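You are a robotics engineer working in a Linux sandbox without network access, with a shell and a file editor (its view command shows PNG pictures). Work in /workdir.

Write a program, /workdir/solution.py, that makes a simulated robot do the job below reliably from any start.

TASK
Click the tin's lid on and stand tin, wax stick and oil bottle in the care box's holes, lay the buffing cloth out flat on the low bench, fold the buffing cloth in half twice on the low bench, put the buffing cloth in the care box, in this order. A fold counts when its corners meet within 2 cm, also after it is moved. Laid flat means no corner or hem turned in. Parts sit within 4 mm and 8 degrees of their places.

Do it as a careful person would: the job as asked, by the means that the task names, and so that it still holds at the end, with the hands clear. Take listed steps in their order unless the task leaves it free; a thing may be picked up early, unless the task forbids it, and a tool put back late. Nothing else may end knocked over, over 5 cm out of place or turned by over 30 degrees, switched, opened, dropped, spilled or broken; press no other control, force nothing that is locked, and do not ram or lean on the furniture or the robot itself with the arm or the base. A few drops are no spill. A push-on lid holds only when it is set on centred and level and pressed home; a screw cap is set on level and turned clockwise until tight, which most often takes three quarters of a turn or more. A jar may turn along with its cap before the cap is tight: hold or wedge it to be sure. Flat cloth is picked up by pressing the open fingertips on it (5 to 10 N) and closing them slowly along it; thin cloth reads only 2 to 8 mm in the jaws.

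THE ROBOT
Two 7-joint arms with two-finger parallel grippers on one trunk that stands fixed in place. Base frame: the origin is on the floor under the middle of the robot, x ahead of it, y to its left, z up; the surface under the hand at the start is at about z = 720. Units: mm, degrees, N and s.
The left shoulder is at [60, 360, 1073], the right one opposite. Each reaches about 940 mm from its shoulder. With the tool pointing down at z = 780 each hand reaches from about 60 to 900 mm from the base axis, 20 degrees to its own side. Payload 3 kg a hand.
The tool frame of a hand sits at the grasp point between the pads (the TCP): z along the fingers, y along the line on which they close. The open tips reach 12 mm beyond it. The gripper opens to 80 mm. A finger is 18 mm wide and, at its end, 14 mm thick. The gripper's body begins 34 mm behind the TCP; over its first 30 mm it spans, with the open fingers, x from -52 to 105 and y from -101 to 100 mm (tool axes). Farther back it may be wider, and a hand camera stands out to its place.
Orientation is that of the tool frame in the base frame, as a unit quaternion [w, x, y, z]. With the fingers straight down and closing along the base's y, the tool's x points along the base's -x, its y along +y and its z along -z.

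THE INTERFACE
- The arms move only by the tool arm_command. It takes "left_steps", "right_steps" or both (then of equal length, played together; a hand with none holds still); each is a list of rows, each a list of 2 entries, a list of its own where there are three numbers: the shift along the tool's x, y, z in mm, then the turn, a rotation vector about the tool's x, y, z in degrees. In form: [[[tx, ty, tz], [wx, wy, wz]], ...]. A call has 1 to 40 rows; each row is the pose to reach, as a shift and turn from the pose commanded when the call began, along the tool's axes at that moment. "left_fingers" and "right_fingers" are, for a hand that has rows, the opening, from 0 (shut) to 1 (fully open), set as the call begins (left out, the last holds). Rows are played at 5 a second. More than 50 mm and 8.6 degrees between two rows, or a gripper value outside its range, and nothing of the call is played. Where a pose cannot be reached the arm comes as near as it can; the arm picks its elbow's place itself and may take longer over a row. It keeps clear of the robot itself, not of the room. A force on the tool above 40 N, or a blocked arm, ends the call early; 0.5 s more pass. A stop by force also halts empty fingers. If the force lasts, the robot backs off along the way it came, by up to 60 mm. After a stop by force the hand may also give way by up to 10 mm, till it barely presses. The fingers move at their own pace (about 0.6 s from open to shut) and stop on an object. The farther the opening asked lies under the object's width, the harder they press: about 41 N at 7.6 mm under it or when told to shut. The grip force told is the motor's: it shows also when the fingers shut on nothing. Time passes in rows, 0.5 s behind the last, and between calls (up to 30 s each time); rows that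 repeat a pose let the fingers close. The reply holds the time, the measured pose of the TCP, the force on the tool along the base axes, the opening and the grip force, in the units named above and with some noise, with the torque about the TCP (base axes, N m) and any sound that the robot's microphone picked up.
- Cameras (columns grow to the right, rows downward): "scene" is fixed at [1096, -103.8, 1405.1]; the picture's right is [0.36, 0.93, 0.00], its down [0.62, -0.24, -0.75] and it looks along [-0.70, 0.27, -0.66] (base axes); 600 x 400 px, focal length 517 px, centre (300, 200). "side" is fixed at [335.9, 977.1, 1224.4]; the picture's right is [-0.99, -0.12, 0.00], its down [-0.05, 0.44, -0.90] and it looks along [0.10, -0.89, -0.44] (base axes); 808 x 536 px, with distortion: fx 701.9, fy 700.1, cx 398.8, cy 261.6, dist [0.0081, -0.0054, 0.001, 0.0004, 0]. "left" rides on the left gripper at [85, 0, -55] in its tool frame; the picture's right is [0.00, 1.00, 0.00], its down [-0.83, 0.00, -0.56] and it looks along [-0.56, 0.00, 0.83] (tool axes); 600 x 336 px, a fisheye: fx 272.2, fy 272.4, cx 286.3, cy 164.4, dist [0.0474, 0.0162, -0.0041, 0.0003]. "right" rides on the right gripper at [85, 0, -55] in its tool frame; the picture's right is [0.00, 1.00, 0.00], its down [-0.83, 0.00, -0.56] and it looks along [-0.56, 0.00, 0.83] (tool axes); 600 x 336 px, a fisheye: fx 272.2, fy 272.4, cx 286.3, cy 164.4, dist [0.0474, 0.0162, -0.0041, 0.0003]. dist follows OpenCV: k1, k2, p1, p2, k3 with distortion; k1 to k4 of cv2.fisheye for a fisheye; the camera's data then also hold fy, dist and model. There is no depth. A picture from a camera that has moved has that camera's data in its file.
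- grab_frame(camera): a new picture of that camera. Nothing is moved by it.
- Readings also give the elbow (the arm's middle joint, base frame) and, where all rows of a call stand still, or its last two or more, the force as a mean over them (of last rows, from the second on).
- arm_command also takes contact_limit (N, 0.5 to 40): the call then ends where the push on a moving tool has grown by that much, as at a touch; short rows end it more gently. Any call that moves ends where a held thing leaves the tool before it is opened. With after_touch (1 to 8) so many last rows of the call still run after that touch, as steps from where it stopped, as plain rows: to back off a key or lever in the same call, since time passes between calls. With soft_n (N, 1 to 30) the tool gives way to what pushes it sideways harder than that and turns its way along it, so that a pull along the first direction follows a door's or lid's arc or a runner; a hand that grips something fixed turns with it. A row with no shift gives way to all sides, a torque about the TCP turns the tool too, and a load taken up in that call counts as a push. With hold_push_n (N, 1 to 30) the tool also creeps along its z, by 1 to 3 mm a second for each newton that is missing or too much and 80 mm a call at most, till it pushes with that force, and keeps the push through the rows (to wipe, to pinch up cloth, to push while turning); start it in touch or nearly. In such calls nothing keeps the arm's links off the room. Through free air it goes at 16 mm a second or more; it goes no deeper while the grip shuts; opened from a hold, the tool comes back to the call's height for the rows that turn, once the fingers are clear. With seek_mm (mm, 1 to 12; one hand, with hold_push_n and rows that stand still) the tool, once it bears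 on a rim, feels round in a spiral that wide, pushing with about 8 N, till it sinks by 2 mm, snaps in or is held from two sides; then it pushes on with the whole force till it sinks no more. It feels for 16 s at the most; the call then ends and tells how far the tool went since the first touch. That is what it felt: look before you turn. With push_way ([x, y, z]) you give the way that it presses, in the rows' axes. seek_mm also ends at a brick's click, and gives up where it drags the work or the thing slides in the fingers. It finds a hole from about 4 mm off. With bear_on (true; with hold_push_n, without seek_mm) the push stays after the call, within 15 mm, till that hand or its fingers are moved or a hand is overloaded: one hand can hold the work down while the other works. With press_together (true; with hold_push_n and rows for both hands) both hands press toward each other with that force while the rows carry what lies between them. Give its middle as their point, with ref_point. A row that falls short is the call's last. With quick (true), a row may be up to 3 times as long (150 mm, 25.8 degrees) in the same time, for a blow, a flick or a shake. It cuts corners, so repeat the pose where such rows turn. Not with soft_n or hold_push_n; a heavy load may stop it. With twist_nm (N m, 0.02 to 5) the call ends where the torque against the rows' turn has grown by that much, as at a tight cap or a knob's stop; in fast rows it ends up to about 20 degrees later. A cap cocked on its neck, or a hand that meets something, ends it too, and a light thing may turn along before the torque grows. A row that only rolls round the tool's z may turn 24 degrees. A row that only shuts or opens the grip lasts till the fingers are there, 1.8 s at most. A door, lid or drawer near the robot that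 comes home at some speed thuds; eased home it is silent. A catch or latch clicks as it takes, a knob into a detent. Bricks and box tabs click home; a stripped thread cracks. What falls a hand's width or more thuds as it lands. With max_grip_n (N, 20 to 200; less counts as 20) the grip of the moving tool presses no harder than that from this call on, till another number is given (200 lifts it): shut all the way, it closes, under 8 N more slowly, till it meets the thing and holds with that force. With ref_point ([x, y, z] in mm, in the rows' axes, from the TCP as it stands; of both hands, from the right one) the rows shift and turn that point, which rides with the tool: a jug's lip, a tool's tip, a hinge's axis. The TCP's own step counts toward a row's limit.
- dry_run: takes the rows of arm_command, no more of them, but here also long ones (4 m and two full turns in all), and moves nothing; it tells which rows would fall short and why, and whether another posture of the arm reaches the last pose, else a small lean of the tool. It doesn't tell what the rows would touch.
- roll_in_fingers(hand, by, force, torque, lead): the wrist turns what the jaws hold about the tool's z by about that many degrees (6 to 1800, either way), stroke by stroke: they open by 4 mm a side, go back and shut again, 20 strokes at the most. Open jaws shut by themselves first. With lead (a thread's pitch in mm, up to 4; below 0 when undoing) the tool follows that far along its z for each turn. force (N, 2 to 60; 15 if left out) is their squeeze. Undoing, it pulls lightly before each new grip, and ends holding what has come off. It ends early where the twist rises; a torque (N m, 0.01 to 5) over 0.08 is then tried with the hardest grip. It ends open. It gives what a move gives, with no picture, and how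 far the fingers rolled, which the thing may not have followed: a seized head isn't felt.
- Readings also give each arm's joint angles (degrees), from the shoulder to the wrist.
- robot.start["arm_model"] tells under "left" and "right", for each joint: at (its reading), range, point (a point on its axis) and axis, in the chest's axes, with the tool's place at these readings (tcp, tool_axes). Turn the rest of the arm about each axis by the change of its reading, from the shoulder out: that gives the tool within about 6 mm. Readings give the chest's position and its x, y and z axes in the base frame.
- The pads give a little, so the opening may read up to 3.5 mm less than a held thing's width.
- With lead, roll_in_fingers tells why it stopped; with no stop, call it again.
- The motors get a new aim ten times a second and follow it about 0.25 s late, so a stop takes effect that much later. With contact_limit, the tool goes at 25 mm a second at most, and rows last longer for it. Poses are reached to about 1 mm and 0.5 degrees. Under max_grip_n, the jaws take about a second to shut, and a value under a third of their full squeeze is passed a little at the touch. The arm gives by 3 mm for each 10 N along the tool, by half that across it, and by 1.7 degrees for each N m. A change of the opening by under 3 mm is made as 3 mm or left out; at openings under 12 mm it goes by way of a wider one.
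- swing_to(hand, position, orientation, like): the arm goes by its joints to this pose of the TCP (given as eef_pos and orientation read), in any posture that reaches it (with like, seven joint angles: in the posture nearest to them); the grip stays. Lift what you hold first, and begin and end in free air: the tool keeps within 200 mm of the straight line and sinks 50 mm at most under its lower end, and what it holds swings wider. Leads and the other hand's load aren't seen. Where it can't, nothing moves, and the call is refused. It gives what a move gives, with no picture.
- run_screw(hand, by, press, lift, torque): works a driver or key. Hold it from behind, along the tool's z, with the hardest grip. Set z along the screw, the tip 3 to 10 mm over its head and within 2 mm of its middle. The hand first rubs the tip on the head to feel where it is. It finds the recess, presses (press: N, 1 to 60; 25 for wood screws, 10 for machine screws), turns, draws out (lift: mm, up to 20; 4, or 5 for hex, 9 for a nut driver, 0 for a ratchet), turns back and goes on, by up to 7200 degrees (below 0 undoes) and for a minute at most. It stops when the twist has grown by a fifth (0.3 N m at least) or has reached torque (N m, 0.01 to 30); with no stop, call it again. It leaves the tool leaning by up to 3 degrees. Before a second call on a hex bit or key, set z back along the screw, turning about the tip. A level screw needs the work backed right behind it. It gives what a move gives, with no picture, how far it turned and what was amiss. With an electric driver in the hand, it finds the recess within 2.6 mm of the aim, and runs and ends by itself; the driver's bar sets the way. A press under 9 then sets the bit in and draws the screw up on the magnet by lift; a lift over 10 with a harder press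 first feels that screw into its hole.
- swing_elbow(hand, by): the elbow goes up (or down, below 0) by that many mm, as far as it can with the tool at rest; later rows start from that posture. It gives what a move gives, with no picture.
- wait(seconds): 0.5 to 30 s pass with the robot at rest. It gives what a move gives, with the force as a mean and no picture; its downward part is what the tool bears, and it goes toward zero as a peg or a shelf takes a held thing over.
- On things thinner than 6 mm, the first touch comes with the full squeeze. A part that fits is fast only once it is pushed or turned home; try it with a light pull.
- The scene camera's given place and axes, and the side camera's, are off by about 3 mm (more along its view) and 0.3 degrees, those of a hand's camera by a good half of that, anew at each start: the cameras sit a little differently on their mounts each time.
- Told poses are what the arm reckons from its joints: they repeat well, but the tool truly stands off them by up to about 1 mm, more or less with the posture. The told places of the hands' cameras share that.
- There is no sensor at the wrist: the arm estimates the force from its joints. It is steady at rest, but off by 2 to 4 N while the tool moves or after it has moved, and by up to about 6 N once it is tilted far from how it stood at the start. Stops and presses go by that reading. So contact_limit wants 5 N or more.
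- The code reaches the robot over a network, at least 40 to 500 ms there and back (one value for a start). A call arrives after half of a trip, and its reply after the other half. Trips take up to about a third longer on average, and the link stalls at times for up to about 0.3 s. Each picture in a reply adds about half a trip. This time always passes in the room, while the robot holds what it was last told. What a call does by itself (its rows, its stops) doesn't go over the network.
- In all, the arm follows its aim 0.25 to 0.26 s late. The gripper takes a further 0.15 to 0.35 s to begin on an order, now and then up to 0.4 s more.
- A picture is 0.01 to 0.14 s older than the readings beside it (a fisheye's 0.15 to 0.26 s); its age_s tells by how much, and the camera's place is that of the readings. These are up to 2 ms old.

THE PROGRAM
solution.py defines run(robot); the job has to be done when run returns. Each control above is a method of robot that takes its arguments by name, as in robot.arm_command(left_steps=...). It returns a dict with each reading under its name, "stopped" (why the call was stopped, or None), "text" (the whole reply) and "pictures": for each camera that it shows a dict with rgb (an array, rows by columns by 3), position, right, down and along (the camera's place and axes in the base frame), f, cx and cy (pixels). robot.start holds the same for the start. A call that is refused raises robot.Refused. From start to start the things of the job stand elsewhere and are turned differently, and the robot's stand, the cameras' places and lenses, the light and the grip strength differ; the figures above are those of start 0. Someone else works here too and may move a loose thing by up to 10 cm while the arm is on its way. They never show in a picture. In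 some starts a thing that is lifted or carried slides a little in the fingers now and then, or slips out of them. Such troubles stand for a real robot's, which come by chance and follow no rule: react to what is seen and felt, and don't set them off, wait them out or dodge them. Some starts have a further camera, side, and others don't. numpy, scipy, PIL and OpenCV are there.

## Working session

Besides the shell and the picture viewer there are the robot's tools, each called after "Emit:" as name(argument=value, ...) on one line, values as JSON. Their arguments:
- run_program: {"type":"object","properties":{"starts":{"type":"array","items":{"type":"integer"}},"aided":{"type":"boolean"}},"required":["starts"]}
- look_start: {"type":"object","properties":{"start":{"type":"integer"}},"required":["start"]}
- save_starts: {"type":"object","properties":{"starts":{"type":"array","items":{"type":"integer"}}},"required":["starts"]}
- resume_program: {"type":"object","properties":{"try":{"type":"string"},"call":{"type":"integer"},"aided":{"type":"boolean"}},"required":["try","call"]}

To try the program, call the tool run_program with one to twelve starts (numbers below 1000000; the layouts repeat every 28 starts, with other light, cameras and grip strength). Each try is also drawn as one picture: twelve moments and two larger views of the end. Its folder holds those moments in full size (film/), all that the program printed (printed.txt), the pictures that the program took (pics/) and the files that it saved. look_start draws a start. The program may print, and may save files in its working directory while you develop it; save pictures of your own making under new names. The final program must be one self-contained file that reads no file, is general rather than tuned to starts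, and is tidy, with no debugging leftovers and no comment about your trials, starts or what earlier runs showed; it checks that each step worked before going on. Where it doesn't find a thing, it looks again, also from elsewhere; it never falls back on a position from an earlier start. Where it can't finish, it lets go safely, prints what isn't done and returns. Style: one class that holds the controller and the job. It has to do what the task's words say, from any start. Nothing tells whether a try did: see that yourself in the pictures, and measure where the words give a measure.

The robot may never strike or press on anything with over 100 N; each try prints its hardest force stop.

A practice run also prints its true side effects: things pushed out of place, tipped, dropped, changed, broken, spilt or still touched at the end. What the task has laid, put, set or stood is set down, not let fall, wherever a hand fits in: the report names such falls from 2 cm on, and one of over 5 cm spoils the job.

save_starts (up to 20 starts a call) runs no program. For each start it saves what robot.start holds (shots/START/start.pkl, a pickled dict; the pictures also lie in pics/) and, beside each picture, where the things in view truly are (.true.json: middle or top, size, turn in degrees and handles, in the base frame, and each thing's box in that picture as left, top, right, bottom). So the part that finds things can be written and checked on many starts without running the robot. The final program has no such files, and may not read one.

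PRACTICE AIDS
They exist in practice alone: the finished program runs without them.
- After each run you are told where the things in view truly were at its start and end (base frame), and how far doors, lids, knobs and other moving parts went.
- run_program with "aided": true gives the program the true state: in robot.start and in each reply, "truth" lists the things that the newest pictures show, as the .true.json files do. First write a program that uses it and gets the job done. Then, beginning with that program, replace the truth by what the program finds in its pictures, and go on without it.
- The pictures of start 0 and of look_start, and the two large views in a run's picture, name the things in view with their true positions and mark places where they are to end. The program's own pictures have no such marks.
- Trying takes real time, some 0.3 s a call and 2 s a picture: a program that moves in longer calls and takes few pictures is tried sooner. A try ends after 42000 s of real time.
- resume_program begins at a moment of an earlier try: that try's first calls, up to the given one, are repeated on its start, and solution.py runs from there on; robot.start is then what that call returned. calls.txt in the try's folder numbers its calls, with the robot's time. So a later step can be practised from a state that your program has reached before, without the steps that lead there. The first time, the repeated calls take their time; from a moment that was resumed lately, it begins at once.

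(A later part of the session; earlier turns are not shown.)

```bash
cd /workdir; sed -n 420,450p src/h_cloth.py; cat src/i_job.py src/a_head.py src/f_ctl.py src/z_dev.py
```

```text
        self.find_box()
        self.unwind('left')
        self.move({'left': self.reaching('left', at(corners[1], 950), 90), 'right': (at((430, self.bench[1] - 20), 1020), tool(260))})
        span, along = self.take_sides(corners[:2], DEV.w3 / 2 - 4, DEV.w3, 4)
        log('    spine grip', dev_rel())  #D
        end, yaw = self.in_box(-77, -42 - span / 2, FLOOR + 25), azimuth(self.box.axes[:, 0])
        first = [self.line(at(self.aim['right'][0] + (x, 0, 0), z), span, along) for x, z in ((40, 830), (60, 1025))]
        first.append(self.line(at(end + STEEP[0, 1] * heading(yaw), 1025), span, yaw + 90))
        self.lay(end, yaw + 180, STEEP, span, yaw + 90, first)
        self.let_go(list(SHOULDER), 22)
        self.move(self.lifted(SHOULDER, 70))
        self.move({'left': (at((500, self.bench[1] + 450), 1050), tool(110))})
        self.unwind('right')
        self.see_quartered(self.in_box(0, -39, FLOOR + 4), 'right')

    def pack_cloth(self):
        """Lays the cloth flat, folds it twice and puts it in; begins anew if one of these did not come out right."""
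        handle = None
        while True:
            try:
                corners = self.flatten(handle)
                log('  == flat'); DEV.vary()  #D
                return self.put_in_box(self.fold_again(self.fold_once(corners)))
            except RuntimeError as error:
                log('ERROR', error)  #D
                handle = self.drop_cloth()
                if self.reading['clock'] > PATIENCE:
                    raise

    # ---------------------------------------------------------------- the job

    def take_stock(self):
        """Looks where the box stands, and if that is news, where the things are."""
        if self.find_box():
            names = ['tin'] if self.lid_on else ['lid', 'open tin']
            self.survey([name for name in names + ['stick', 'bottle'] if not (self.load and self.load.name == name)
                         and not (name in self.things and self.in_hole(name, self.things[name]))])

    def recover(self):
        """After a step with the small things has failed: sets down what is still held, and frees the hands."""
        self.stay(SHOULDER, 3)
        if self.load and self.opening(self.load.hand) < 8:
            self.load = None
        for hand in SHOULDER:
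            holds = self.load and self.load.hand == hand
            self.move({hand: raised(self.aim[hand], max(900 - self.aim[hand][0][2], 0))},
                      fingers=None if holds else {hand: 80})
        if self.load and (self.load.hand == 'right' or self.load.name == 'lid'):
            self.put_aside()
        self.take_stock()
        if self.load:
            self.put_aside()

    def persist(self, step, *arguments, tries=4):
        for _ in range(tries - 1):
            try:
                return step(*arguments)
            except RuntimeError as error:
                log('ERROR', error)  #D
                self.attempt(self.recover)
        return step(*arguments)
"""Packs a wood care box: lid on the tin; tin, wax stick and oil bottle into their holes;
the buffing cloth laid flat, folded twice and put in. Units: mm, degrees, N; base frame."""
from functools import lru_cache
from types import SimpleNamespace

import cv2
import numpy as np
from scipy.optimize import minimize
from scipy.spatial.transform import Rotation

UP = np.array([0.0, 0.0, 1.0])
SHOULDER = {'left': np.array([60.0, 360.0]), 'right': np.array([60.0, -360.0])}
CAMERA_AT = np.array([85.0, 0.0, -55.0])
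CAMERA_ALONG = np.array([-0.5616, 0.0, 0.8275])

# Heights of the bench, the board and the parts of the box.
BENCH, BOARD, FLOOR, INSERT, RIM = 720.0, 737.0, 743.0, 761.0, 777.0

# Holes in the box's own frame: x, y and half the width.
HOLES = {'tin': (-65.5, 116.0, 27.8), 'stick': (9.8, 116.0, 11.3), 'bottle': (72.0, 116.0, 19.4)}

# Outlines from the middle of the foot to the middle of the top: radius, height and colour up to there.
PROFILES = {
    'lid': [(27.5, 0, 'green'), (27.5, 11, 'green'), (0, 12, 'green')],
    'bottle': [(18, 0, 'glass'), (18, 18, 'glass'), (18, 53, 'grey'), (18, 65, 'glass'), (15, 72, 'glass'),
               (9.5, 77, 'glass'), (9.5, 92, 'cap'), (0, 92, 'cap')],
    'open tin': [(26, 0, 'mirror'), (26, 3, 'grey'), (26, 22, 'green'), (26, 34, 'grey'), (24, 34, 'grey'),
                 (0, 34, 'polish')],
    'tin': [(26, 0, 'mirror'), (26, 3, 'grey'), (26, 22, 'green'), (26, 26, 'grey'), (27.5, 26, 'green'),
            (27.5, 37, 'green'), (0, 38, 'green')],
    'stick': [(10, 0, 'wax'), (10, 23, 'wax'), (10, 50, 'grey'), (10, 57, 'wax'), (7.5, 62, 'wax'), (0, 62, 'wax')],
}
TELLTALES = {'lid': ('green',), 'bottle': ('glass',), 'open tin': ('polish', 'green'), 'tin': ('green',),
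             'stick': ('wax',)}

# How high over a thing's foot the grasp point goes.
GRIP_HEIGHT = {'lid': 15, 'bottle': 65, 'open tin': 26, 'tin': 41, 'stick': 54}

# Side of the square cloth, how far inside a hem the middle of a pinching finger goes, and how much a pinch gathers.
CLOTH, INSET, PLEAT = 350.0, 14.0, 40.0

# The way down for a cloth folded in four, steep so that its plies land together: height over the end, distance to it.
STEEP = np.array([(166, 165), (143, 147), (127, 108), (81, 80), (31, 35), (11, 5), (0, 0)], float)

# After so many seconds the cloth is not begun anew.
PATIENCE = 4200


class CareBoxJob:
    """The controller of both arms, and the job."""

    def __init__(self, robot):
        self.robot = robot
        self.reading = robot.start
        self.aim = {hand: self.pose(hand) for hand in SHOULDER}
        self.white = {hand: bench_tint(robot.start['pictures'][hand]) for hand in SHOULDER}
        self.camera_error = {hand: np.zeros(2) for hand in SHOULDER}
        self.box = None
        self.bench = None
        self.things = {}
        self.load = None
        self.sounds = ''
        self.lid_on = False

    # ---------------------------------------------------------------- arms and cameras

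    @staticmethod
    def attempt(step, *arguments, **options):
        """Does a step if it can; tells whether it could."""
        try:
            step(*arguments, **options)
        except RuntimeError as error:
            log('ERROR (attempt)', step.__name__, error)  #D
            return False
        return True

    def pose(self, hand):
        w, x, y, z = self.reading[hand + '_orientation']
        return np.array(self.reading[hand + '_eef_pos'], float), Rotation.from_quat([x, y, z, w]).as_matrix()

    def opening(self, hand):
        return self.reading[hand + '_opening']

    def rows(self, hand, path):
        position, axes = self.aim[hand]
        return [[((p - position) @ axes).tolist(), Rotation.from_matrix(axes.T @ a).as_rotvec(degrees=True).tolist()]
                for p, a in path]

    def play(self, paths, fingers=None, **options):
        """Plays a list of poses for each hand; tells whether a touch ended it. Any other stop is an error."""
        feeling = 'contact_limit' in options or 'hold_push_n' in options
        for first in range(0, len(next(iter(paths.values()))), 40):
            call = {hand + '_steps': self.rows(hand, path[first:first + 40]) for hand, path in paths.items()}
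            call.update({hand + '_fingers': width / 80 for hand, width in (fingers or {}).items()})
            self.reading = self.robot.arm_command(**call, **options)
            self.sounds += str(self.reading.get('heard') or '')
            stopped, short = self.reading['stopped'], any('out of reach' in key for key in self.reading)
            dev_call(self, paths, first, options)  #D
            for hand, path in paths.items():
                (position, axes), (goal, goal_axes) = self.pose(hand), path[first:first + 40][-1]
                if stopped or feeling or np.linalg.norm(position - goal) > 2:
                    self.aim[hand] = position, axes
                else:
                    self.aim[hand] = goal, goal_axes
            if stopped and 'left the tool' in stopped:
                self.load = None
            elif stopped and feeling:
                return True
            if stopped or short:
                raise RuntimeError(stopped or 'an arm fell short')
        return False

    def move(self, *legs, step=45, pace=8, rest=0, fingers=None, **options):
        """Goes straight through the legs, each of which gives a pose for one hand or both."""
        paths = {hand: [self.aim[hand]] for leg in legs for hand in leg}
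        for leg in legs:
            ends = {hand: leg.get(hand, path[-1]) for hand, path in paths.items()}
            count = max(rows_needed(hand, paths[hand][-1], end, step, pace) for hand, end in ends.items())
            for hand, end in ends.items():
                paths[hand] += between(hand, paths[hand][-1], end, count)
        return self.play({hand: path[1:] + path[-1:] * rest for hand, path in paths.items()}, fingers, **options)

    def stay(self, hands, rows, width=None, **options):
        fingers = None if width is None else {hand: width for hand in hands}
        return self.play({hand: [self.aim[hand]] * rows for hand in hands}, fingers, **options)

    def settle(self, hand, pose, **options):
        """Moves to a pose in free air and takes out what the arm misses it by."""
        self.move({hand: pose}, rest=2, **options)
        if np.linalg.norm(self.pose(hand)[0] - pose[0]) > 0.4:
            self.aim[hand] = self.pose(hand)
            self.move({hand: pose}, rest=1)

    def swing(self, hand, pose):
        """Goes through free air to a pose, and arrives with the elbow up."""
        reach = azimuth(pose[0][:2] - SHOULDER[hand])
        roll = twist(hand, *pose)[1] - 180 - reach
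        sign = 1 if hand == 'right' else -1
        x, y, z, w = Rotation.from_matrix(pose[1]).as_quat().tolist()
        try:
            self.reading = self.robot.swing_to(hand=hand, position=pose[0].tolist(), orientation=[w, x, y, z],
                                               like=[float(sign * reach), 20, 0, 110, 0, 60, float(-sign * roll)])
        except self.robot.Refused as refusal:
            raise RuntimeError(str(refusal)) from refusal
        dev_call(self, {hand: [pose]}, 0, {'swing': 1})  #D
        self.aim[hand] = self.pose(hand)
        if self.reading['stopped']:
            raise RuntimeError(self.reading['stopped'])

    def can_follow(self, hand, poses):
        if not all(at_ease(hand, pose) for pose in poses):
            return False
        path = [self.aim[hand]]
        for pose in poses:
            path += between(hand, path[-1], pose, min(rows_needed(hand, path[-1], pose, 200, 40), 39 // len(poses)))
        reply = self.robot.dry_run(**{hand + '_steps': self.rows(hand, path[1:])})
        dev_dry(self, hand, poses, reply)  #D
        return not any('fall short' in key for key in reply)

    def picture(self, hand):
        reply = self.robot.grab_frame(camera=hand)
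        picture = dict(reply['pictures'][hand])
        across, down = self.camera_error[hand]
        picture['position'] = picture['position'] + across * picture['right'] + down * picture['down']
        dev_picture(self, hand, picture, reply)  #D
        load = self.load if self.load and self.load.hand == hand else None
        return prepare(picture, self.white[hand], self.pose(hand), self.opening(hand), load)

    @staticmethod
    def viewpoint(target, distance, side=180, slant=0):
        """The pose from which a hand's camera looks at a point from above, or by a slant from its own side."""
        axes = tool(side, 34 - slant)
        return target - axes @ (distance * CAMERA_ALONG + CAMERA_AT), axes

    def look(self, hand, pose):
        self.move({hand: pose}, rest=2, fingers=None if self.load else {hand: 80})
        return self.picture(hand)

    def overlook(self, target, distance, side=90, hand='left'):
        """A picture of a point from as nearly above as the arm allows."""
        poses = [self.viewpoint(target, distance, side, slant) for slant in range(0, 60, 5)]
        picture = self.look(hand, next((pose for pose in poses if extension(hand, pose) < 680), poses[-1]))
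        self.raise_elbows([hand])
        return picture

    def rise(self, hand, z):
        position, axes = self.aim[hand]
        if position[2] < z - 1:
            away = position[:2] - SHOULDER[hand]
            clear = SHOULDER[hand] + unit(away) * np.clip(np.linalg.norm(away), 400, 720)
            self.move({hand: (at(position, min(z, max(position[2], 830))), axes)}, {hand: (at(clear, z), axes)})

    def park(self, hand):
        place = at(SHOULDER[hand] + (440, 0), 1100)
        if np.linalg.norm(self.aim[hand][0] - place) > 10:
            if not self.attempt(self.rise, hand, 950) and self.aim[hand][0][2] < 880:
                self.move({hand: raised(self.aim[hand], 890 - self.aim[hand][0][2])})
            self.swing(hand, (place, tool(180)))

    def unwind(self, hand):
        """Brings an arm whose elbow has wandered back into a plain posture."""
        joints = self.reading[hand + '_joint angles']
        if max(abs(joints[2]), abs(joints[4])) > 25:
            self.rise(hand, 950)
            position, axes = self.aim[hand]
            away = SHOULDER[hand] + 540 * unit(position[:2] - SHOULDER[hand])
            self.swing(hand, (at(away, 1000), tool(150 if hand == 'left' else 260)))

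    def raise_elbows(self, hands=tuple(SHOULDER)):
        """Lifts an elbow that has wandered sideways, with the tool at rest."""
        for hand in hands:
            joints = self.reading[hand + '_joint angles']
            if abs(joints[1]) > 12 and abs(joints[2]) > 30:
                try:
                    self.reading = self.robot.swing_elbow(hand=hand, by=200)
                except self.robot.Refused:
                    continue
                dev_call(self, {hand: [self.aim[hand]]}, 0, {'elbow': 1})  #D
                self.aim[hand] = self.pose(hand)


import pickle, time, traceback
DEV = SimpleNamespace(n=0, truth=None, t=time.time())
TRUE = {'open tin': 'polish tin', 'tin': 'polish tin', 'lid': 'polish lid', 'stick': 'wax stick', 'bottle': 'oil bottle', 'cloth': 'buffing cloth', 'box': 'care box'}
def log(*a):
    with open('log.txt', 'a') as f: print(*a, file=f)
def true(name):
    for t in DEV.truth or []:
        if t['name'] == TRUE[name] and 'centre' in t: return t
def dev_call(job, paths, first, options):
    DEV.n += 1; r = job.reading; DEV.truth = r.get('truth')
    known = ('eef_pos', 'orientation', 'force', 'torque', 'opening', 'angles', 'elbow', 'chest', 'clock', 'text', 'pictures', 'truth', 'stopped', 'joints allow', 'stops so far')
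    extra = {k: v for k, v in r.items() if not any(w in k for w in known)}
    for h, p in paths.items():
        pm, rm = job.pose(h); g = p[first:first + 40][-1]
        log(f'  #{DEV.n} {h[0]} t={r["clock"]} rt={time.time()-DEV.t:.0f} n={len(p)} {",".join(k[:6] for k in options)} at {pm.round()} err {(pm-g[0]).round(1)} {angle_between(rm, g[1]):.1f} F {np.round(r[h+"_contact_force"])} op {r[h+"_opening"]} J {np.round(r[h+"_joint angles"]).astype(int).tolist()} {r["stopped"] or ""} {extra or ""}')
def dev_dry(job, hand, poses, reply):
    DEV.n += 1
    bad = [v for k, v in reply.items() if 'fall short' in k]
    if bad: log(f'  #{DEV.n} dry {hand} {poses[-1][0].round()} side {twist(hand, *poses[-1])[1]:.0f} FAIL', str(bad)[:140])
def dev_picture(job, hand, picture, reply):
    DEV.n += 1; DEV.truth = reply.get('truth')
    import inspect
    note = [f.function for f in inspect.stack()[2:5] if f.function not in ('look', '<listcomp>')][0]
    log(f'  #{DEV.n} picture {hand} {note}', ' '.join(f"{k[0]}{np.array(true(k)['centre']).astype(int).tolist()}/{true(k)['tilt']}" for k in ('tin', 'lid', 'stick', 'bottle') if true(k)) if not getattr(DEV, 'cloth', 0) else '')
    if getattr(DEV, 'cloth', 0) and true('cloth'): t = true('cloth'); log('     cloth', np.array(t['own_corners']).astype(int).tolist(), 'top', t['top_z'], 'open', t['lies_open'])
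    pickle.dump({'pic': picture, 'truth': DEV.truth, 'white': job.white[hand], 'load': job.load and dict(vars(job.load)), 'last': {k: v for k, v in job.reading.items() if k not in ('pictures', 'text', 'arm_model')}}, open(f'p{DEV.n:03d}_{note}.pkl', 'wb'))
def dev_thing(job, name, pose, note):
    t = true(name)
    if pose is None: return log('   ', note, name, 'None')
    log('   ', note, name, pose.middle.round(1), 'tilt %.0f az %.0f match %.2f' % (tilt(pose), azimuth(pose.axes[:, 2 if tilt(pose) > 1 else 0]), pose.match), t and f"err {(pose.middle - t['centre']).round(1)} true tilt {t['tilt']}")
def dev_cloth():
    t = true('cloth')
    if not t: return ''
    K = np.array(t['own_corners'], float)
    return 'TRUE open %.2f top %.0f sides %s diag %s z %s' % (t['lies_open'], t['top_z'], sides(K).round().astype(int).tolist(), np.linalg.norm(K[:2] - K[2:], axis=1).round().astype(int).tolist(), (K[:, 2] - 720).astype(int).tolist())
def dev_rel():
    t = true('cloth')
    if not t: return 'unseen'
    K = np.array(t['own_corners'], float); o = np.argsort(K[:, 2], kind='stable')
    return 'TRUE spread %.0f / %.0f' % tuple(max(np.linalg.norm((a - b)[:n]) for a in K for b in K) for n in (2, 3)) + ' %s top %d' % ((K - (*K[0, :2], 720)).round().astype(int).tolist(), t['top_z'])
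def dev_tip(tip):
    t = true('cloth')
    if not t: return ''
    K = np.array(t['own_corners'], float); d = K - tip
    return 'true %s z %s' % (d[np.argmin(np.linalg.norm(d, axis=1))].round().astype(int).tolist(), np.sort(d[:, 2]).astype(int).tolist())
```

```bash
cd /workdir; cat src/c_geom.py src/c_geom2.py src/e_sheet.py; cat src/d_see.py
```

```text
def unit(v):
    return np.asarray(v, float) / np.linalg.norm(v)


def turn(axis, degrees):
    return Rotation.from_rotvec(unit(axis) * degrees, degrees=True).as_matrix()


def heading(degrees):
    return np.array([np.cos(np.radians(degrees)), np.sin(np.radians(degrees)), 0.0])


def azimuth(v):
    return np.degrees(np.arctan2(v[1], v[0]))


def wrap(degrees, period=360):
    return (degrees + period / 2) % period - period / 2


def angle_between(a, b):
    return np.degrees(Rotation.from_matrix(a.T @ b).magnitude())


def at(xy, z):
    return np.array([xy[0], xy[1], z], float)


def tool(camera_side, lean=0.0, toward=None):
    """Fingers down with the camera toward an azimuth; the tips then lean toward another (default: the same)."""
    down = np.column_stack([heading(camera_side), heading(camera_side - 90), -UP])
    return turn(heading((camera_side if toward is None else toward) - 90), lean) @ down


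def project(picture, points):
    """Pixels (column, row) of points in a hand camera's fisheye picture."""
    axes = np.array([picture['right'], picture['down'], picture['along']], np.float32)
    c = (points - picture['position']).astype(np.float32) @ axes.T
    r = np.hypot(c[..., 0], c[..., 1]) + 1e-6
    t = np.arctan2(r, c[..., 2])
    k1, k2, k3, k4 = (float(k) for k in picture['dist'])
    t2 = t * t
    s = t * (1 + t2 * (k1 + t2 * (k2 + t2 * (k3 + t2 * k4)))) / r
    return np.stack([picture['cx'] + picture['f'] * c[..., 0] * s, picture['cy'] + picture['fy'] * c[..., 1] * s], -1)


def sample(image, pixels):
    return cv2.remap(image, pixels.astype(np.float32), None, cv2.INTER_LINEAR)


def grid(low, high, z, step):
    """Points of a level plane; rows run along x and columns along y."""
    x, y = np.meshgrid(np.arange(low[0], high[0], step), np.arange(low[1], high[1], step), indexing='ij')
    return np.stack([x, y, np.full(x.shape, float(z))], -1)


def twist(hand, position, axes):
    """Splits a tool's turn into its lean (a rotation vector) and its camera's azimuth, unwound as the wrist needs."""
    normal = np.cross(-UP, axes[:, 2])
    lean = normal / max(np.linalg.norm(normal), 1e-9) * np.degrees(np.arccos(np.clip(-axes[2, 2], -1, 1)))
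    side = azimuth(Rotation.from_rotvec(-lean, degrees=True).apply(axes[:, 0]))
    middle = wrist_middle(hand, position)
    return lean, middle + wrap(side - middle)


def wrist_middle(hand, position):
    """The camera's azimuth with the last joint in the middle of its range."""
    return azimuth(position[:2] - SHOULDER[hand]) + (135 if hand == 'left' else 225)


def extension(hand, pose):
    """How far the wrist stands from the shoulder; the arm works well from about 230 to 710 mm."""
    back = pose[0] - 207 * pose[1][:, 2] - at(SHOULDER[hand], 1073)
    along = back @ pose[1][:, 2]
    return np.hypot(along, np.linalg.norm(back - along * pose[1][:, 2]) - 88)


def at_ease(hand, pose):
    return 230 < extension(hand, pose) < 712 and abs(twist(hand, *pose)[1] - wrist_middle(hand, pose[0])) < 150


def rows_needed(hand, start, end, step, pace):
    (lean0, side0), (lean1, side1) = twist(hand, *start), twist(hand, *end)
    degrees = np.linalg.norm(lean1 - lean0) + abs(side1 - side0)
    return max(1, int(np.ceil(max(np.linalg.norm(end[0] - start[0]) / step, degrees / pace))))


def between(hand, start, end, count):
    (lean0, side0), (lean1, side1) = twist(hand, *start), twist(hand, *end)
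    return [(start[0] + t * (end[0] - start[0]),
             Rotation.from_rotvec(lean0 + t * (lean1 - lean0), degrees=True).as_matrix()
             @ tool(side0 + t * (side1 - side0))) for t in np.arange(1, count + 1) / count]


def raised(pose, by):
    return pose[0] + by * UP, pose[1]


def hand_gap(pose, opening, points):
    """The least distance between some points and the hand, which is taken as a few boxes."""
    half = opening / 2
    boxes = np.array([[(-23, 0, -100), (23, 101, -34)], [(-52, 0, -84), (-22, 17, -44)],
                      [(72, 0, -85), (112, 22, -47)], [(-55, 0, -280), (55, 55, -100)],
                      [(-9, half, -12), (9, half + 14, 12)], [(-11, half, -34), (11, half + 27, -12)]])
    local = (points - pose[0]) @ pose[1]
    local[:, 1] = abs(local[:, 1])
    beyond = np.maximum(np.maximum(boxes[:, :1] - local, local - boxes[:, 1:]), 0)
    return np.linalg.norm(beyond, axis=2).min()


def largest_patch(mask):
    """The pixels (column, row) round the largest patch of a mask."""
    mask = cv2.morphologyEx(mask.astype(np.uint8), cv2.MORPH_OPEN, np.ones((3, 3), np.uint8))
    contours = cv2.findContours(mask, cv2.RETR_EXTERNAL, cv2.CHAIN_APPROX_NONE)[0]
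    contour = max(contours, key=cv2.contourArea, default=None)
    if contour is None or cv2.contourArea(contour) < 300:
        raise RuntimeError('the cloth is not to be seen')
    return contour[:, 0]


def cloth_outline(pictures, middle, reach, step, z=BENCH + 2):
    """The outline of the cloth on a level plane, within some reach of a point. Later pictures count for more."""
    plane = grid(middle[:2] - reach, middle[:2] + reach, z, step)
    votes = sum(3 ** k * sample(evidence(picture, 'cloth'), project(picture, plane)) for k, picture in enumerate(pictures))
    columns, rows = largest_patch(votes > 0).T
    return plane[rows, columns]


def area(outline):
    return cv2.contourArea(outline[:, :2].astype(np.float32))


def corner(outline, toward):
    """The point of an outline that sticks out most toward an azimuth, and whether it is a clean right angle."""
    around = np.roll(outline, -np.argmax(outline @ heading(toward)), 0)
    tip, hems, offsets = around[0], [], []
    for side in (around, around[::-1]):
        distance = np.linalg.norm(side - tip, axis=1)
        points = side[np.argmax(distance > 10):np.argmax(distance > 55)]
        if len(points) < 5:
            return SimpleNamespace(point=tip, clean=False)
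        hem = unit(points[-3:].mean(0) - points[:3].mean(0))
        hems.append(hem)
        offsets.append(abs(np.cross(points - tip, hem)[:, 2]).max())
    log('    corner', tip[:2].round(), 'angle %.0f' % np.degrees(np.arccos(hems[0] @ hems[1])), np.round(offsets, 1))  #D
    return SimpleNamespace(point=tip, clean=abs(hems[0] @ hems[1]) < 0.3 and max(offsets) < 7)


def corner_spread(outline, toward):
    """How far apart the corners of the plies lie; they make steps where the outline sticks out toward an azimuth."""
    tip = outline[np.argmax(outline @ heading(toward))]
    near = outline[np.linalg.norm(outline - tip, axis=1) < 45]
    first, last = (near[np.argmax(near @ heading(toward + side))] for side in (-31, 31))
    return np.linalg.norm(first - last)


def quad(outline):
    """The four corners of a sheet (near right, near left, far left, far right), and how far its hems stray."""
    yaw = wrap(cv2.minAreaRect(outline[:, :2].astype(np.float32))[2], 90)
    corners = np.array([outline[np.argmax(outline @ heading(yaw + side))] for side in (225, 135, 45, 315)])
    polygon = corners[:, :2].astype(np.float32)
    return corners, max(abs(cv2.pointPolygonTest(polygon, (float(x), float(y)), True)) for x, y, _ in outline[::3])


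def sides(corners):
    """Lengths of the near, left, far and right sides."""
    return np.linalg.norm(np.roll(corners, -1, 0) - corners, axis=1)


def taut(hang, travel):
    """The way down that keeps a hanging cloth taut, level at first and steep at last: height over the end, distance to it."""
    return [(t * (hang + 15), t * t * travel) for t in np.linspace(1, 0, 7)]


def lowest_sight(picture):
    """The line of sight to the lowest tip of the hanging cloth."""
    pixels = largest_patch(evidence(picture, 'cloth') > 0)
    matrix = np.array([[picture['f'], 0, picture['cx']], [0, picture['fy'], picture['cy']], [0, 0, 1]])
    flat = cv2.fisheye.undistortPoints(pixels[None].astype(float), matrix, np.array(picture['dist'], float))[0]
    sights = flat @ np.array([picture['right'], picture['down']]) + picture['along']
    return unit(sights[np.argmin(sights[:, 2] / np.hypot(sights[:, 0], sights[:, 1]))])


def meeting(origins, sights):
    """The point nearest to some lines, and how far it is off them."""
    across = np.eye(3) - np.einsum('ij,ik->ijk', sights, sights)
    point = np.linalg.solve(across.sum(0), np.einsum('ijk,ik->j', across, origins))
    return point, np.linalg.norm(np.einsum('ijk,ik->ij', across, point - origins), axis=1).max()


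def tint(rgb):
    """log(red / green) and log(blue / green) of each pixel."""
    logs = np.log(cv2.GaussianBlur(rgb.astype(np.float32), (0, 0), 0.6) + 6)
    return logs[..., [0, 2]] - logs[..., 1:2]


def bench_tint(picture):
    """The tint of the bench's wood in this camera: the commonest warm one among the light pixels on the bench."""
    pixels = project(picture, grid((350, -300), (900, 700), BENCH, 8))
    tints, light = sample(tint(picture['rgb']), pixels), sample(picture['rgb'], pixels).mean(2)
    seen = (light > 0) & (pixels[..., 1] < 220)
    tints = tints[seen & (light >= np.median(light[seen]))]
    warm = tints[tints[:, 0] - tints[:, 1] >= np.median(tints[:, 0] - tints[:, 1])]
    return np.median(warm, 0)


def prepare(picture, white, pose, opening, load=None):
    """The picture with its tints, and with a mask of the pixels that the hand and its load do not cover."""
    clear = np.zeros(picture['rgb'].shape[:2], np.float32)
    clear[2:-25, 2:-2] = 1
    covers = [[(x, side * (opening / 2 + y), z) for x in (-10, 10)
               for y, z in ((0, 12), (13, 12), (0, -8), (28, -22), (28, -34), (12, -34))] for side in (-1, 1)]
    for points in covers + ([outside(load.name, load)] if load else []):
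        hull = cv2.convexHull(project(picture, np.array(points) @ pose[1].T + pose[0]).round().astype(np.int32))
        cv2.fillConvexPoly(clear, hull, 0)
        cv2.polylines(clear, [hull], True, 0, 13)
    return dict(picture, clear=clear, tint=tint(picture['rgb']) - white)


def evidence(picture, colour):
    """From -1 (no) to 1 (yes) for each pixel: has it this colour? Greys are common, so they count for less."""
    if colour not in picture:
        u, v = picture['tint'][..., 0], picture['tint'][..., 1]
        if colour in ('grey', 'mirror'):
            doubt = np.clip(-0.5 * (u + 0.025), -0.012, 0.012) if colour == 'grey' else 0
            margin = np.minimum(0.24 - np.hypot(u + 0.07, v - 0.07), doubt)
        else:
            hue, tolerance, least = COLOURS[colour]
            saturation = np.hypot(u, v)
            off = np.abs(wrap(np.degrees(np.arctan2(v, u)) - hue))
            margin = np.minimum(saturation - least, np.radians(tolerance - off) * saturation)
        picture[colour] = (np.clip(margin / 0.04, -1, 1) * picture['clear']).astype(np.float32)
    return picture[colour]


@lru_cache(maxsize=None)
def surface(name, step):
    """Points on a thing, about its middle, with their normals (as long as their areas) and colours."""
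    points, normals, colours = [], [], []
    r0, z0 = 0, 0
    for r1, z1, colour in PROFILES[name]:
        rings = int(np.ceil(np.hypot(r1 - r0, z1 - z0) / step))
        for t in (np.arange(rings) + 0.5) / rings:
            r, z = r0 + t * (r1 - r0), z0 + t * (z1 - z0)
            count = 4 * int(np.ceil(r * 1.8 / step))
            for k in np.arange(count) + 0.5:
                if name == 'stick':
                    side, along = divmod(4 * k / count, 1)
                    out = heading(90 * side)
                    point, girth = r * (out + (2 * along - 1) * heading(90 * side + 90)), 8 * r
                else:
                    out = heading(360 * k / count)
                    point, girth = r * out, 2 * np.pi * r
                points.append(point + (z - height(name) / 2) * UP)
                normals.append(((z1 - z0) * out + (r0 - r1) * UP) * girth / count / rings)
                colours.append(colour)
        r0, z0 = r1, z1
    return np.array(points, np.float32), np.array(normals, np.float32), np.array(colours)


def height(name):
    return PROFILES[name][-1][1]


def radius(name):
    return PROFILES[name][0][0]


def outside(name, pose, step=4):
    return surface(name, step)[0] @ pose.axes.T + pose.middle


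def tilt(pose):
    return np.degrees(np.arccos(np.clip(pose.axes[2, 2], -1, 1)))


def terrain(box, points):
    """Height of the bench, the board or the box under these points."""
    x, y = np.moveaxis((points - box.middle) @ box.axes, -1, 0)[:2]
    z = np.where((abs(x) < 135) & (abs(y - 50) < 220), BOARD, BENCH)
    z = np.where((abs(x) < 120) & (abs(y) < 157.5), RIM, z)
    z = np.where((abs(x) < 112) & (abs(y + 37) < 112.5), FLOOR, z)
    z = np.where((abs(x) < 112) & (abs(y - 116) < 33.5), INSERT, z)
    for hole_x, hole_y, half in HOLES.values():
        z = np.where(np.hypot(x - hole_x, y - hole_y) < half + 5, FLOOR, z)
    return z


def squat(name):
    return height(name) < 2 * radius(name)


def matcher(name, pictures, step, others=None, box=None, above=0):
    """A function that rates many poses of a thing at once: their scores, and those of a perfect match.
    What other things cover, or what is not above a height, does not count. With a box given, a pose must rest."""
    points, normals, colours = surface(name, step)
    kinds, kind = np.unique(colours, return_inverse=True)
    stacks = []
    for picture in pictures:
        most = np.ones_like(picture['clear'])
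        for other, pose in (others or {}).items():
            hull = cv2.convexHull(project(picture, outside(other, pose)).round().astype(np.int32))
            cv2.fillConvexPoly(most, hull, -0.2)
            cv2.polylines(most, [hull], True, -0.2, 3)
        stacks.append(np.vstack([cv2.GaussianBlur(np.minimum(evidence(picture, k), most), (0, 0), 0.3 + 0.3 * step)
                                 for k in kinds]))

    def rate(middles, axes):
        axes = axes.astype(np.float32).transpose(0, 2, 1)
        where, facing = points @ axes + middles[:, None].astype(np.float32), normals @ axes
        facing *= where[..., 2:] > above
        score, best = 0, 0
        for picture, stack in zip(pictures, stacks):
            rows, columns = picture['clear'].shape
            sight = picture['position'].astype(np.float32) - where
            distance = np.linalg.norm(picture['position'] - middles, axis=1, keepdims=True)
            area = np.maximum(np.einsum('ijk,ijk->ij', facing, sight), 0) * picture['f'] ** 2 / distance ** 3
            pixels = np.clip(project(picture, where), 0, (columns - 1, rows - 1)).astype(np.float32)
            best += (area * sample(picture['clear'], pixels)).sum(1)
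            pixels[..., 1] += rows * kind
            score += (area * sample(stack, pixels)).sum(1)
        if box:
            gaps = np.sort(where[:, ::3, 2] - terrain(box, where[:, ::3]), axis=1)
            score -= 0.02 * best * (np.clip(gaps[:, 0] - 5, 0, 20) + np.clip(-gaps[:, gaps.shape[1] // 12] - 4, 0, 20))
        return score, best
    return rate


def climb(rate, middle, axes, spread, rounds=14, count=50):
    """The best pose nearby; spread gives the mm along and the degrees about x, y and z that are searched."""
    random = np.random.default_rng(0)
    mean, covariance = np.zeros(6), np.eye(6)
    for _ in range(rounds):
        tries = random.multivariate_normal(mean, covariance, count)
        steps = tries * spread
        turns = Rotation.from_rotvec(steps[:, 3:], degrees=True).as_matrix()
        good = tries[np.argsort(-rate(middle + steps[:, :3], turns @ axes)[0])[:count // 5]]
        covariance = 0.4 * covariance + 0.6 * (good - mean).T @ (good - mean) / len(good)
        mean = good.mean(0)
    mean = mean * spread
    middle, axes = middle + mean[:3], Rotation.from_rotvec(mean[3:], degrees=True).as_matrix() @ axes
    score, best = (value[0] for value in rate(middle[None], axes[None]))
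    return SimpleNamespace(middle=middle, axes=axes, score=score, match=score / max(best, 100))


def search(name, pictures, box, others):
    """Finds a thing, standing, leaning or lying, in pictures taken from two places or more."""
    plane = grid(box.middle - (230, 230, 0), box.middle + (400, 650, 0), BOARD + 15, 3)
    peaks = []
    for colour in TELLTALES[name]:
        for picture in pictures[:2]:
            heat = np.maximum(sample(evidence(picture, colour), project(picture, plane)), 0)
            heat = cv2.GaussianBlur(heat, (0, 0), 3)
            spots = np.argwhere((heat == cv2.dilate(heat, np.ones((13, 13)))) & (heat > 0.15))
            peaks += [plane[i, j] for i, j in sorted(spots, key=lambda s: -heat[s[0], s[1]])[:10]]
    random = np.random.default_rng(0)
    rough, rate = matcher(name, pictures, 8, others, box), matcher(name, pictures, 4, others, box)
    found = []
    for lean in (0, 30, 90, 180) if squat(name) else (0, 90):
        guesses = []
        for peak in peaks:
            axes = Rotation.from_euler('ZY', [(a, lean) for a in random.uniform(0, 360, 150)], degrees=True).as_matrix()
            middles = peak + random.normal(0, 0.12 * height(name) + 6, (150, 3))
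            middles[:, 2] = terrain(box, middles) + (radius(name) if lean == 90 else height(name) / 2)
            score = rough(middles, axes)[0]
            guesses.append((score.max(), middles[score.argmax()], axes[score.argmax()]))
        for _, middle, axes in sorted(guesses, key=lambda guess: -guess[0])[:3]:
            pose = climb(rate, middle, axes, (6, 6, 4, 12, 12, 20) if lean % 180 else (6, 6, 4, 0, 0, 20))
            if lean == 0 or (tilt(pose) > 15 if squat(name) else 50 < tilt(pose) < 130):
                found.append((pose.score * (1.15 if lean == 0 else 1), pose))
    return max(found, key=lambda entry: entry[0], default=(0, None))[1]


def shades(picture):
    """Two images: one is high on the wood round the holes and low in them, one is high on the tops of the walls."""
    return np.moveaxis(picture['rgb'].astype(np.float32) @ np.array([[1, 0], [0, 0], [-0.7, 1]], np.float32), -1, 0)


def spot_box(picture):
    """The box's rough pose, by the thin light lines that the tops of its walls make; None if it is not to be seen."""
    plane = grid((50, -700), (1050, 600), RIM, 2.5)
    pixels = project(picture, plane)
    view = np.log(sample(shades(picture)[1], pixels) + 10)
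    lines = np.tanh(4 * cv2.morphologyEx(view, cv2.MORPH_TOPHAT, np.ones((7, 7)))) * sample(picture['clear'], pixels)
    lines -= cv2.GaussianBlur(lines, (0, 0), 6)
    patch = grid((-200, -200), (200, 200), 0, 2.5)
    best = 0.12, None
    for yaw in range(-42, 43, 2):
        axes = turn(UP, yaw)
        x, y, _ = np.moveaxis(patch @ axes, -1, 0)
        walls = (abs(x) < 120) & (abs(y) < 157.5) & ((abs(x) > 112) | (abs(y) > 149.5) | (abs(y - 78.7) < 4))
        likeness = cv2.matchTemplate(lines, walls.astype(np.float32) / walls.sum().item(), cv2.TM_CCORR)
        i, j = np.unravel_index(likeness.argmax(), likeness.shape)
        if likeness[i, j] > best[0]:
            best = likeness[i, j], SimpleNamespace(middle=at(plane[i, j] + 200, 0), axes=axes)
    log('    spot %.2f' % best[0])  #D
    return best[1]


def box_edges():
    """Points on the rims of the holes and on the edges of the walls' tops, with the ways to their light sides."""
    rims, walls = [], []
    for name, (x, y, half) in HOLES.items():
        for angle in np.arange(0, 360, 7.5) + 3.75:
            normal = heading(90 * round(angle / 90) if name == 'stick' else angle)
            rims.append(((x, y, INSERT) + half * heading(angle) / (heading(angle) @ normal), normal))
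    for sign in (-1, 1):
        for edge in (-1, 1):
            walls += [((x, 116 + 37.3 * sign + 4 * edge, RIM), (0, -edge, 0)) for x in range(-105, 106, 7)]
            walls += [((116 * sign + 4 * edge, y, RIM), (-edge, 0, 0)) for y in (*range(88, 145, 3), *range(0, 70, 6))]
    return [np.array(edges, float).swapaxes(0, 1) for edges in (rims, walls)]


def fit_box(pictures, box):
    """Fits the box in close pictures. If they are several, taken with the hand turned differently, they also tell how
    far the camera sits off its told place. Gives the box's pose, that error and the contrast at the walls."""
    edges = box_edges()

    def contrasts(v, images, width):
        error, totals = np.append(v[3:], (0, 0)), np.zeros((2, 2))
        for picture, pair in zip(pictures, images):
            for total, image, (points, normals) in zip(totals, pair, edges):
                sides = np.stack([points + width * normals, points - width * normals]) @ turn(UP, v[2]).T + at(v, 0)
                pixels = project(picture, sides - error[0] * picture['right'] - error[1] * picture['down'])
                (light, dark), seen = sample(image, pixels), sample(picture['clear'], pixels).min(0)
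                total += seen @ np.tanh((light - dark) / 50), seen.sum()
        return totals[:, 0] / np.maximum(totals[:, 1], 60)

    v = np.array([*box.middle[:2], azimuth(box.axes[:, 0]), 0, 0][:5 if len(pictures) > 1 else 3])
    for width in (4, 2, 1.5):
        images = [[cv2.GaussianBlur(image, (0, 0), 0.6 * width) for image in shades(picture)] for picture in pictures]
        simplex = v + np.vstack([0 * v, np.eye(len(v)) * width / 2])
        v = minimize(lambda w: -contrasts(w, images, width) @ (1, 0.3), v, method='Nelder-Mead',
                     options={'initial_simplex': simplex, 'xatol': 0.03}).x
    return SimpleNamespace(middle=at(v, 0), axes=turn(UP, v[2])), v[3:], contrasts(v, images, 4)[1]
```

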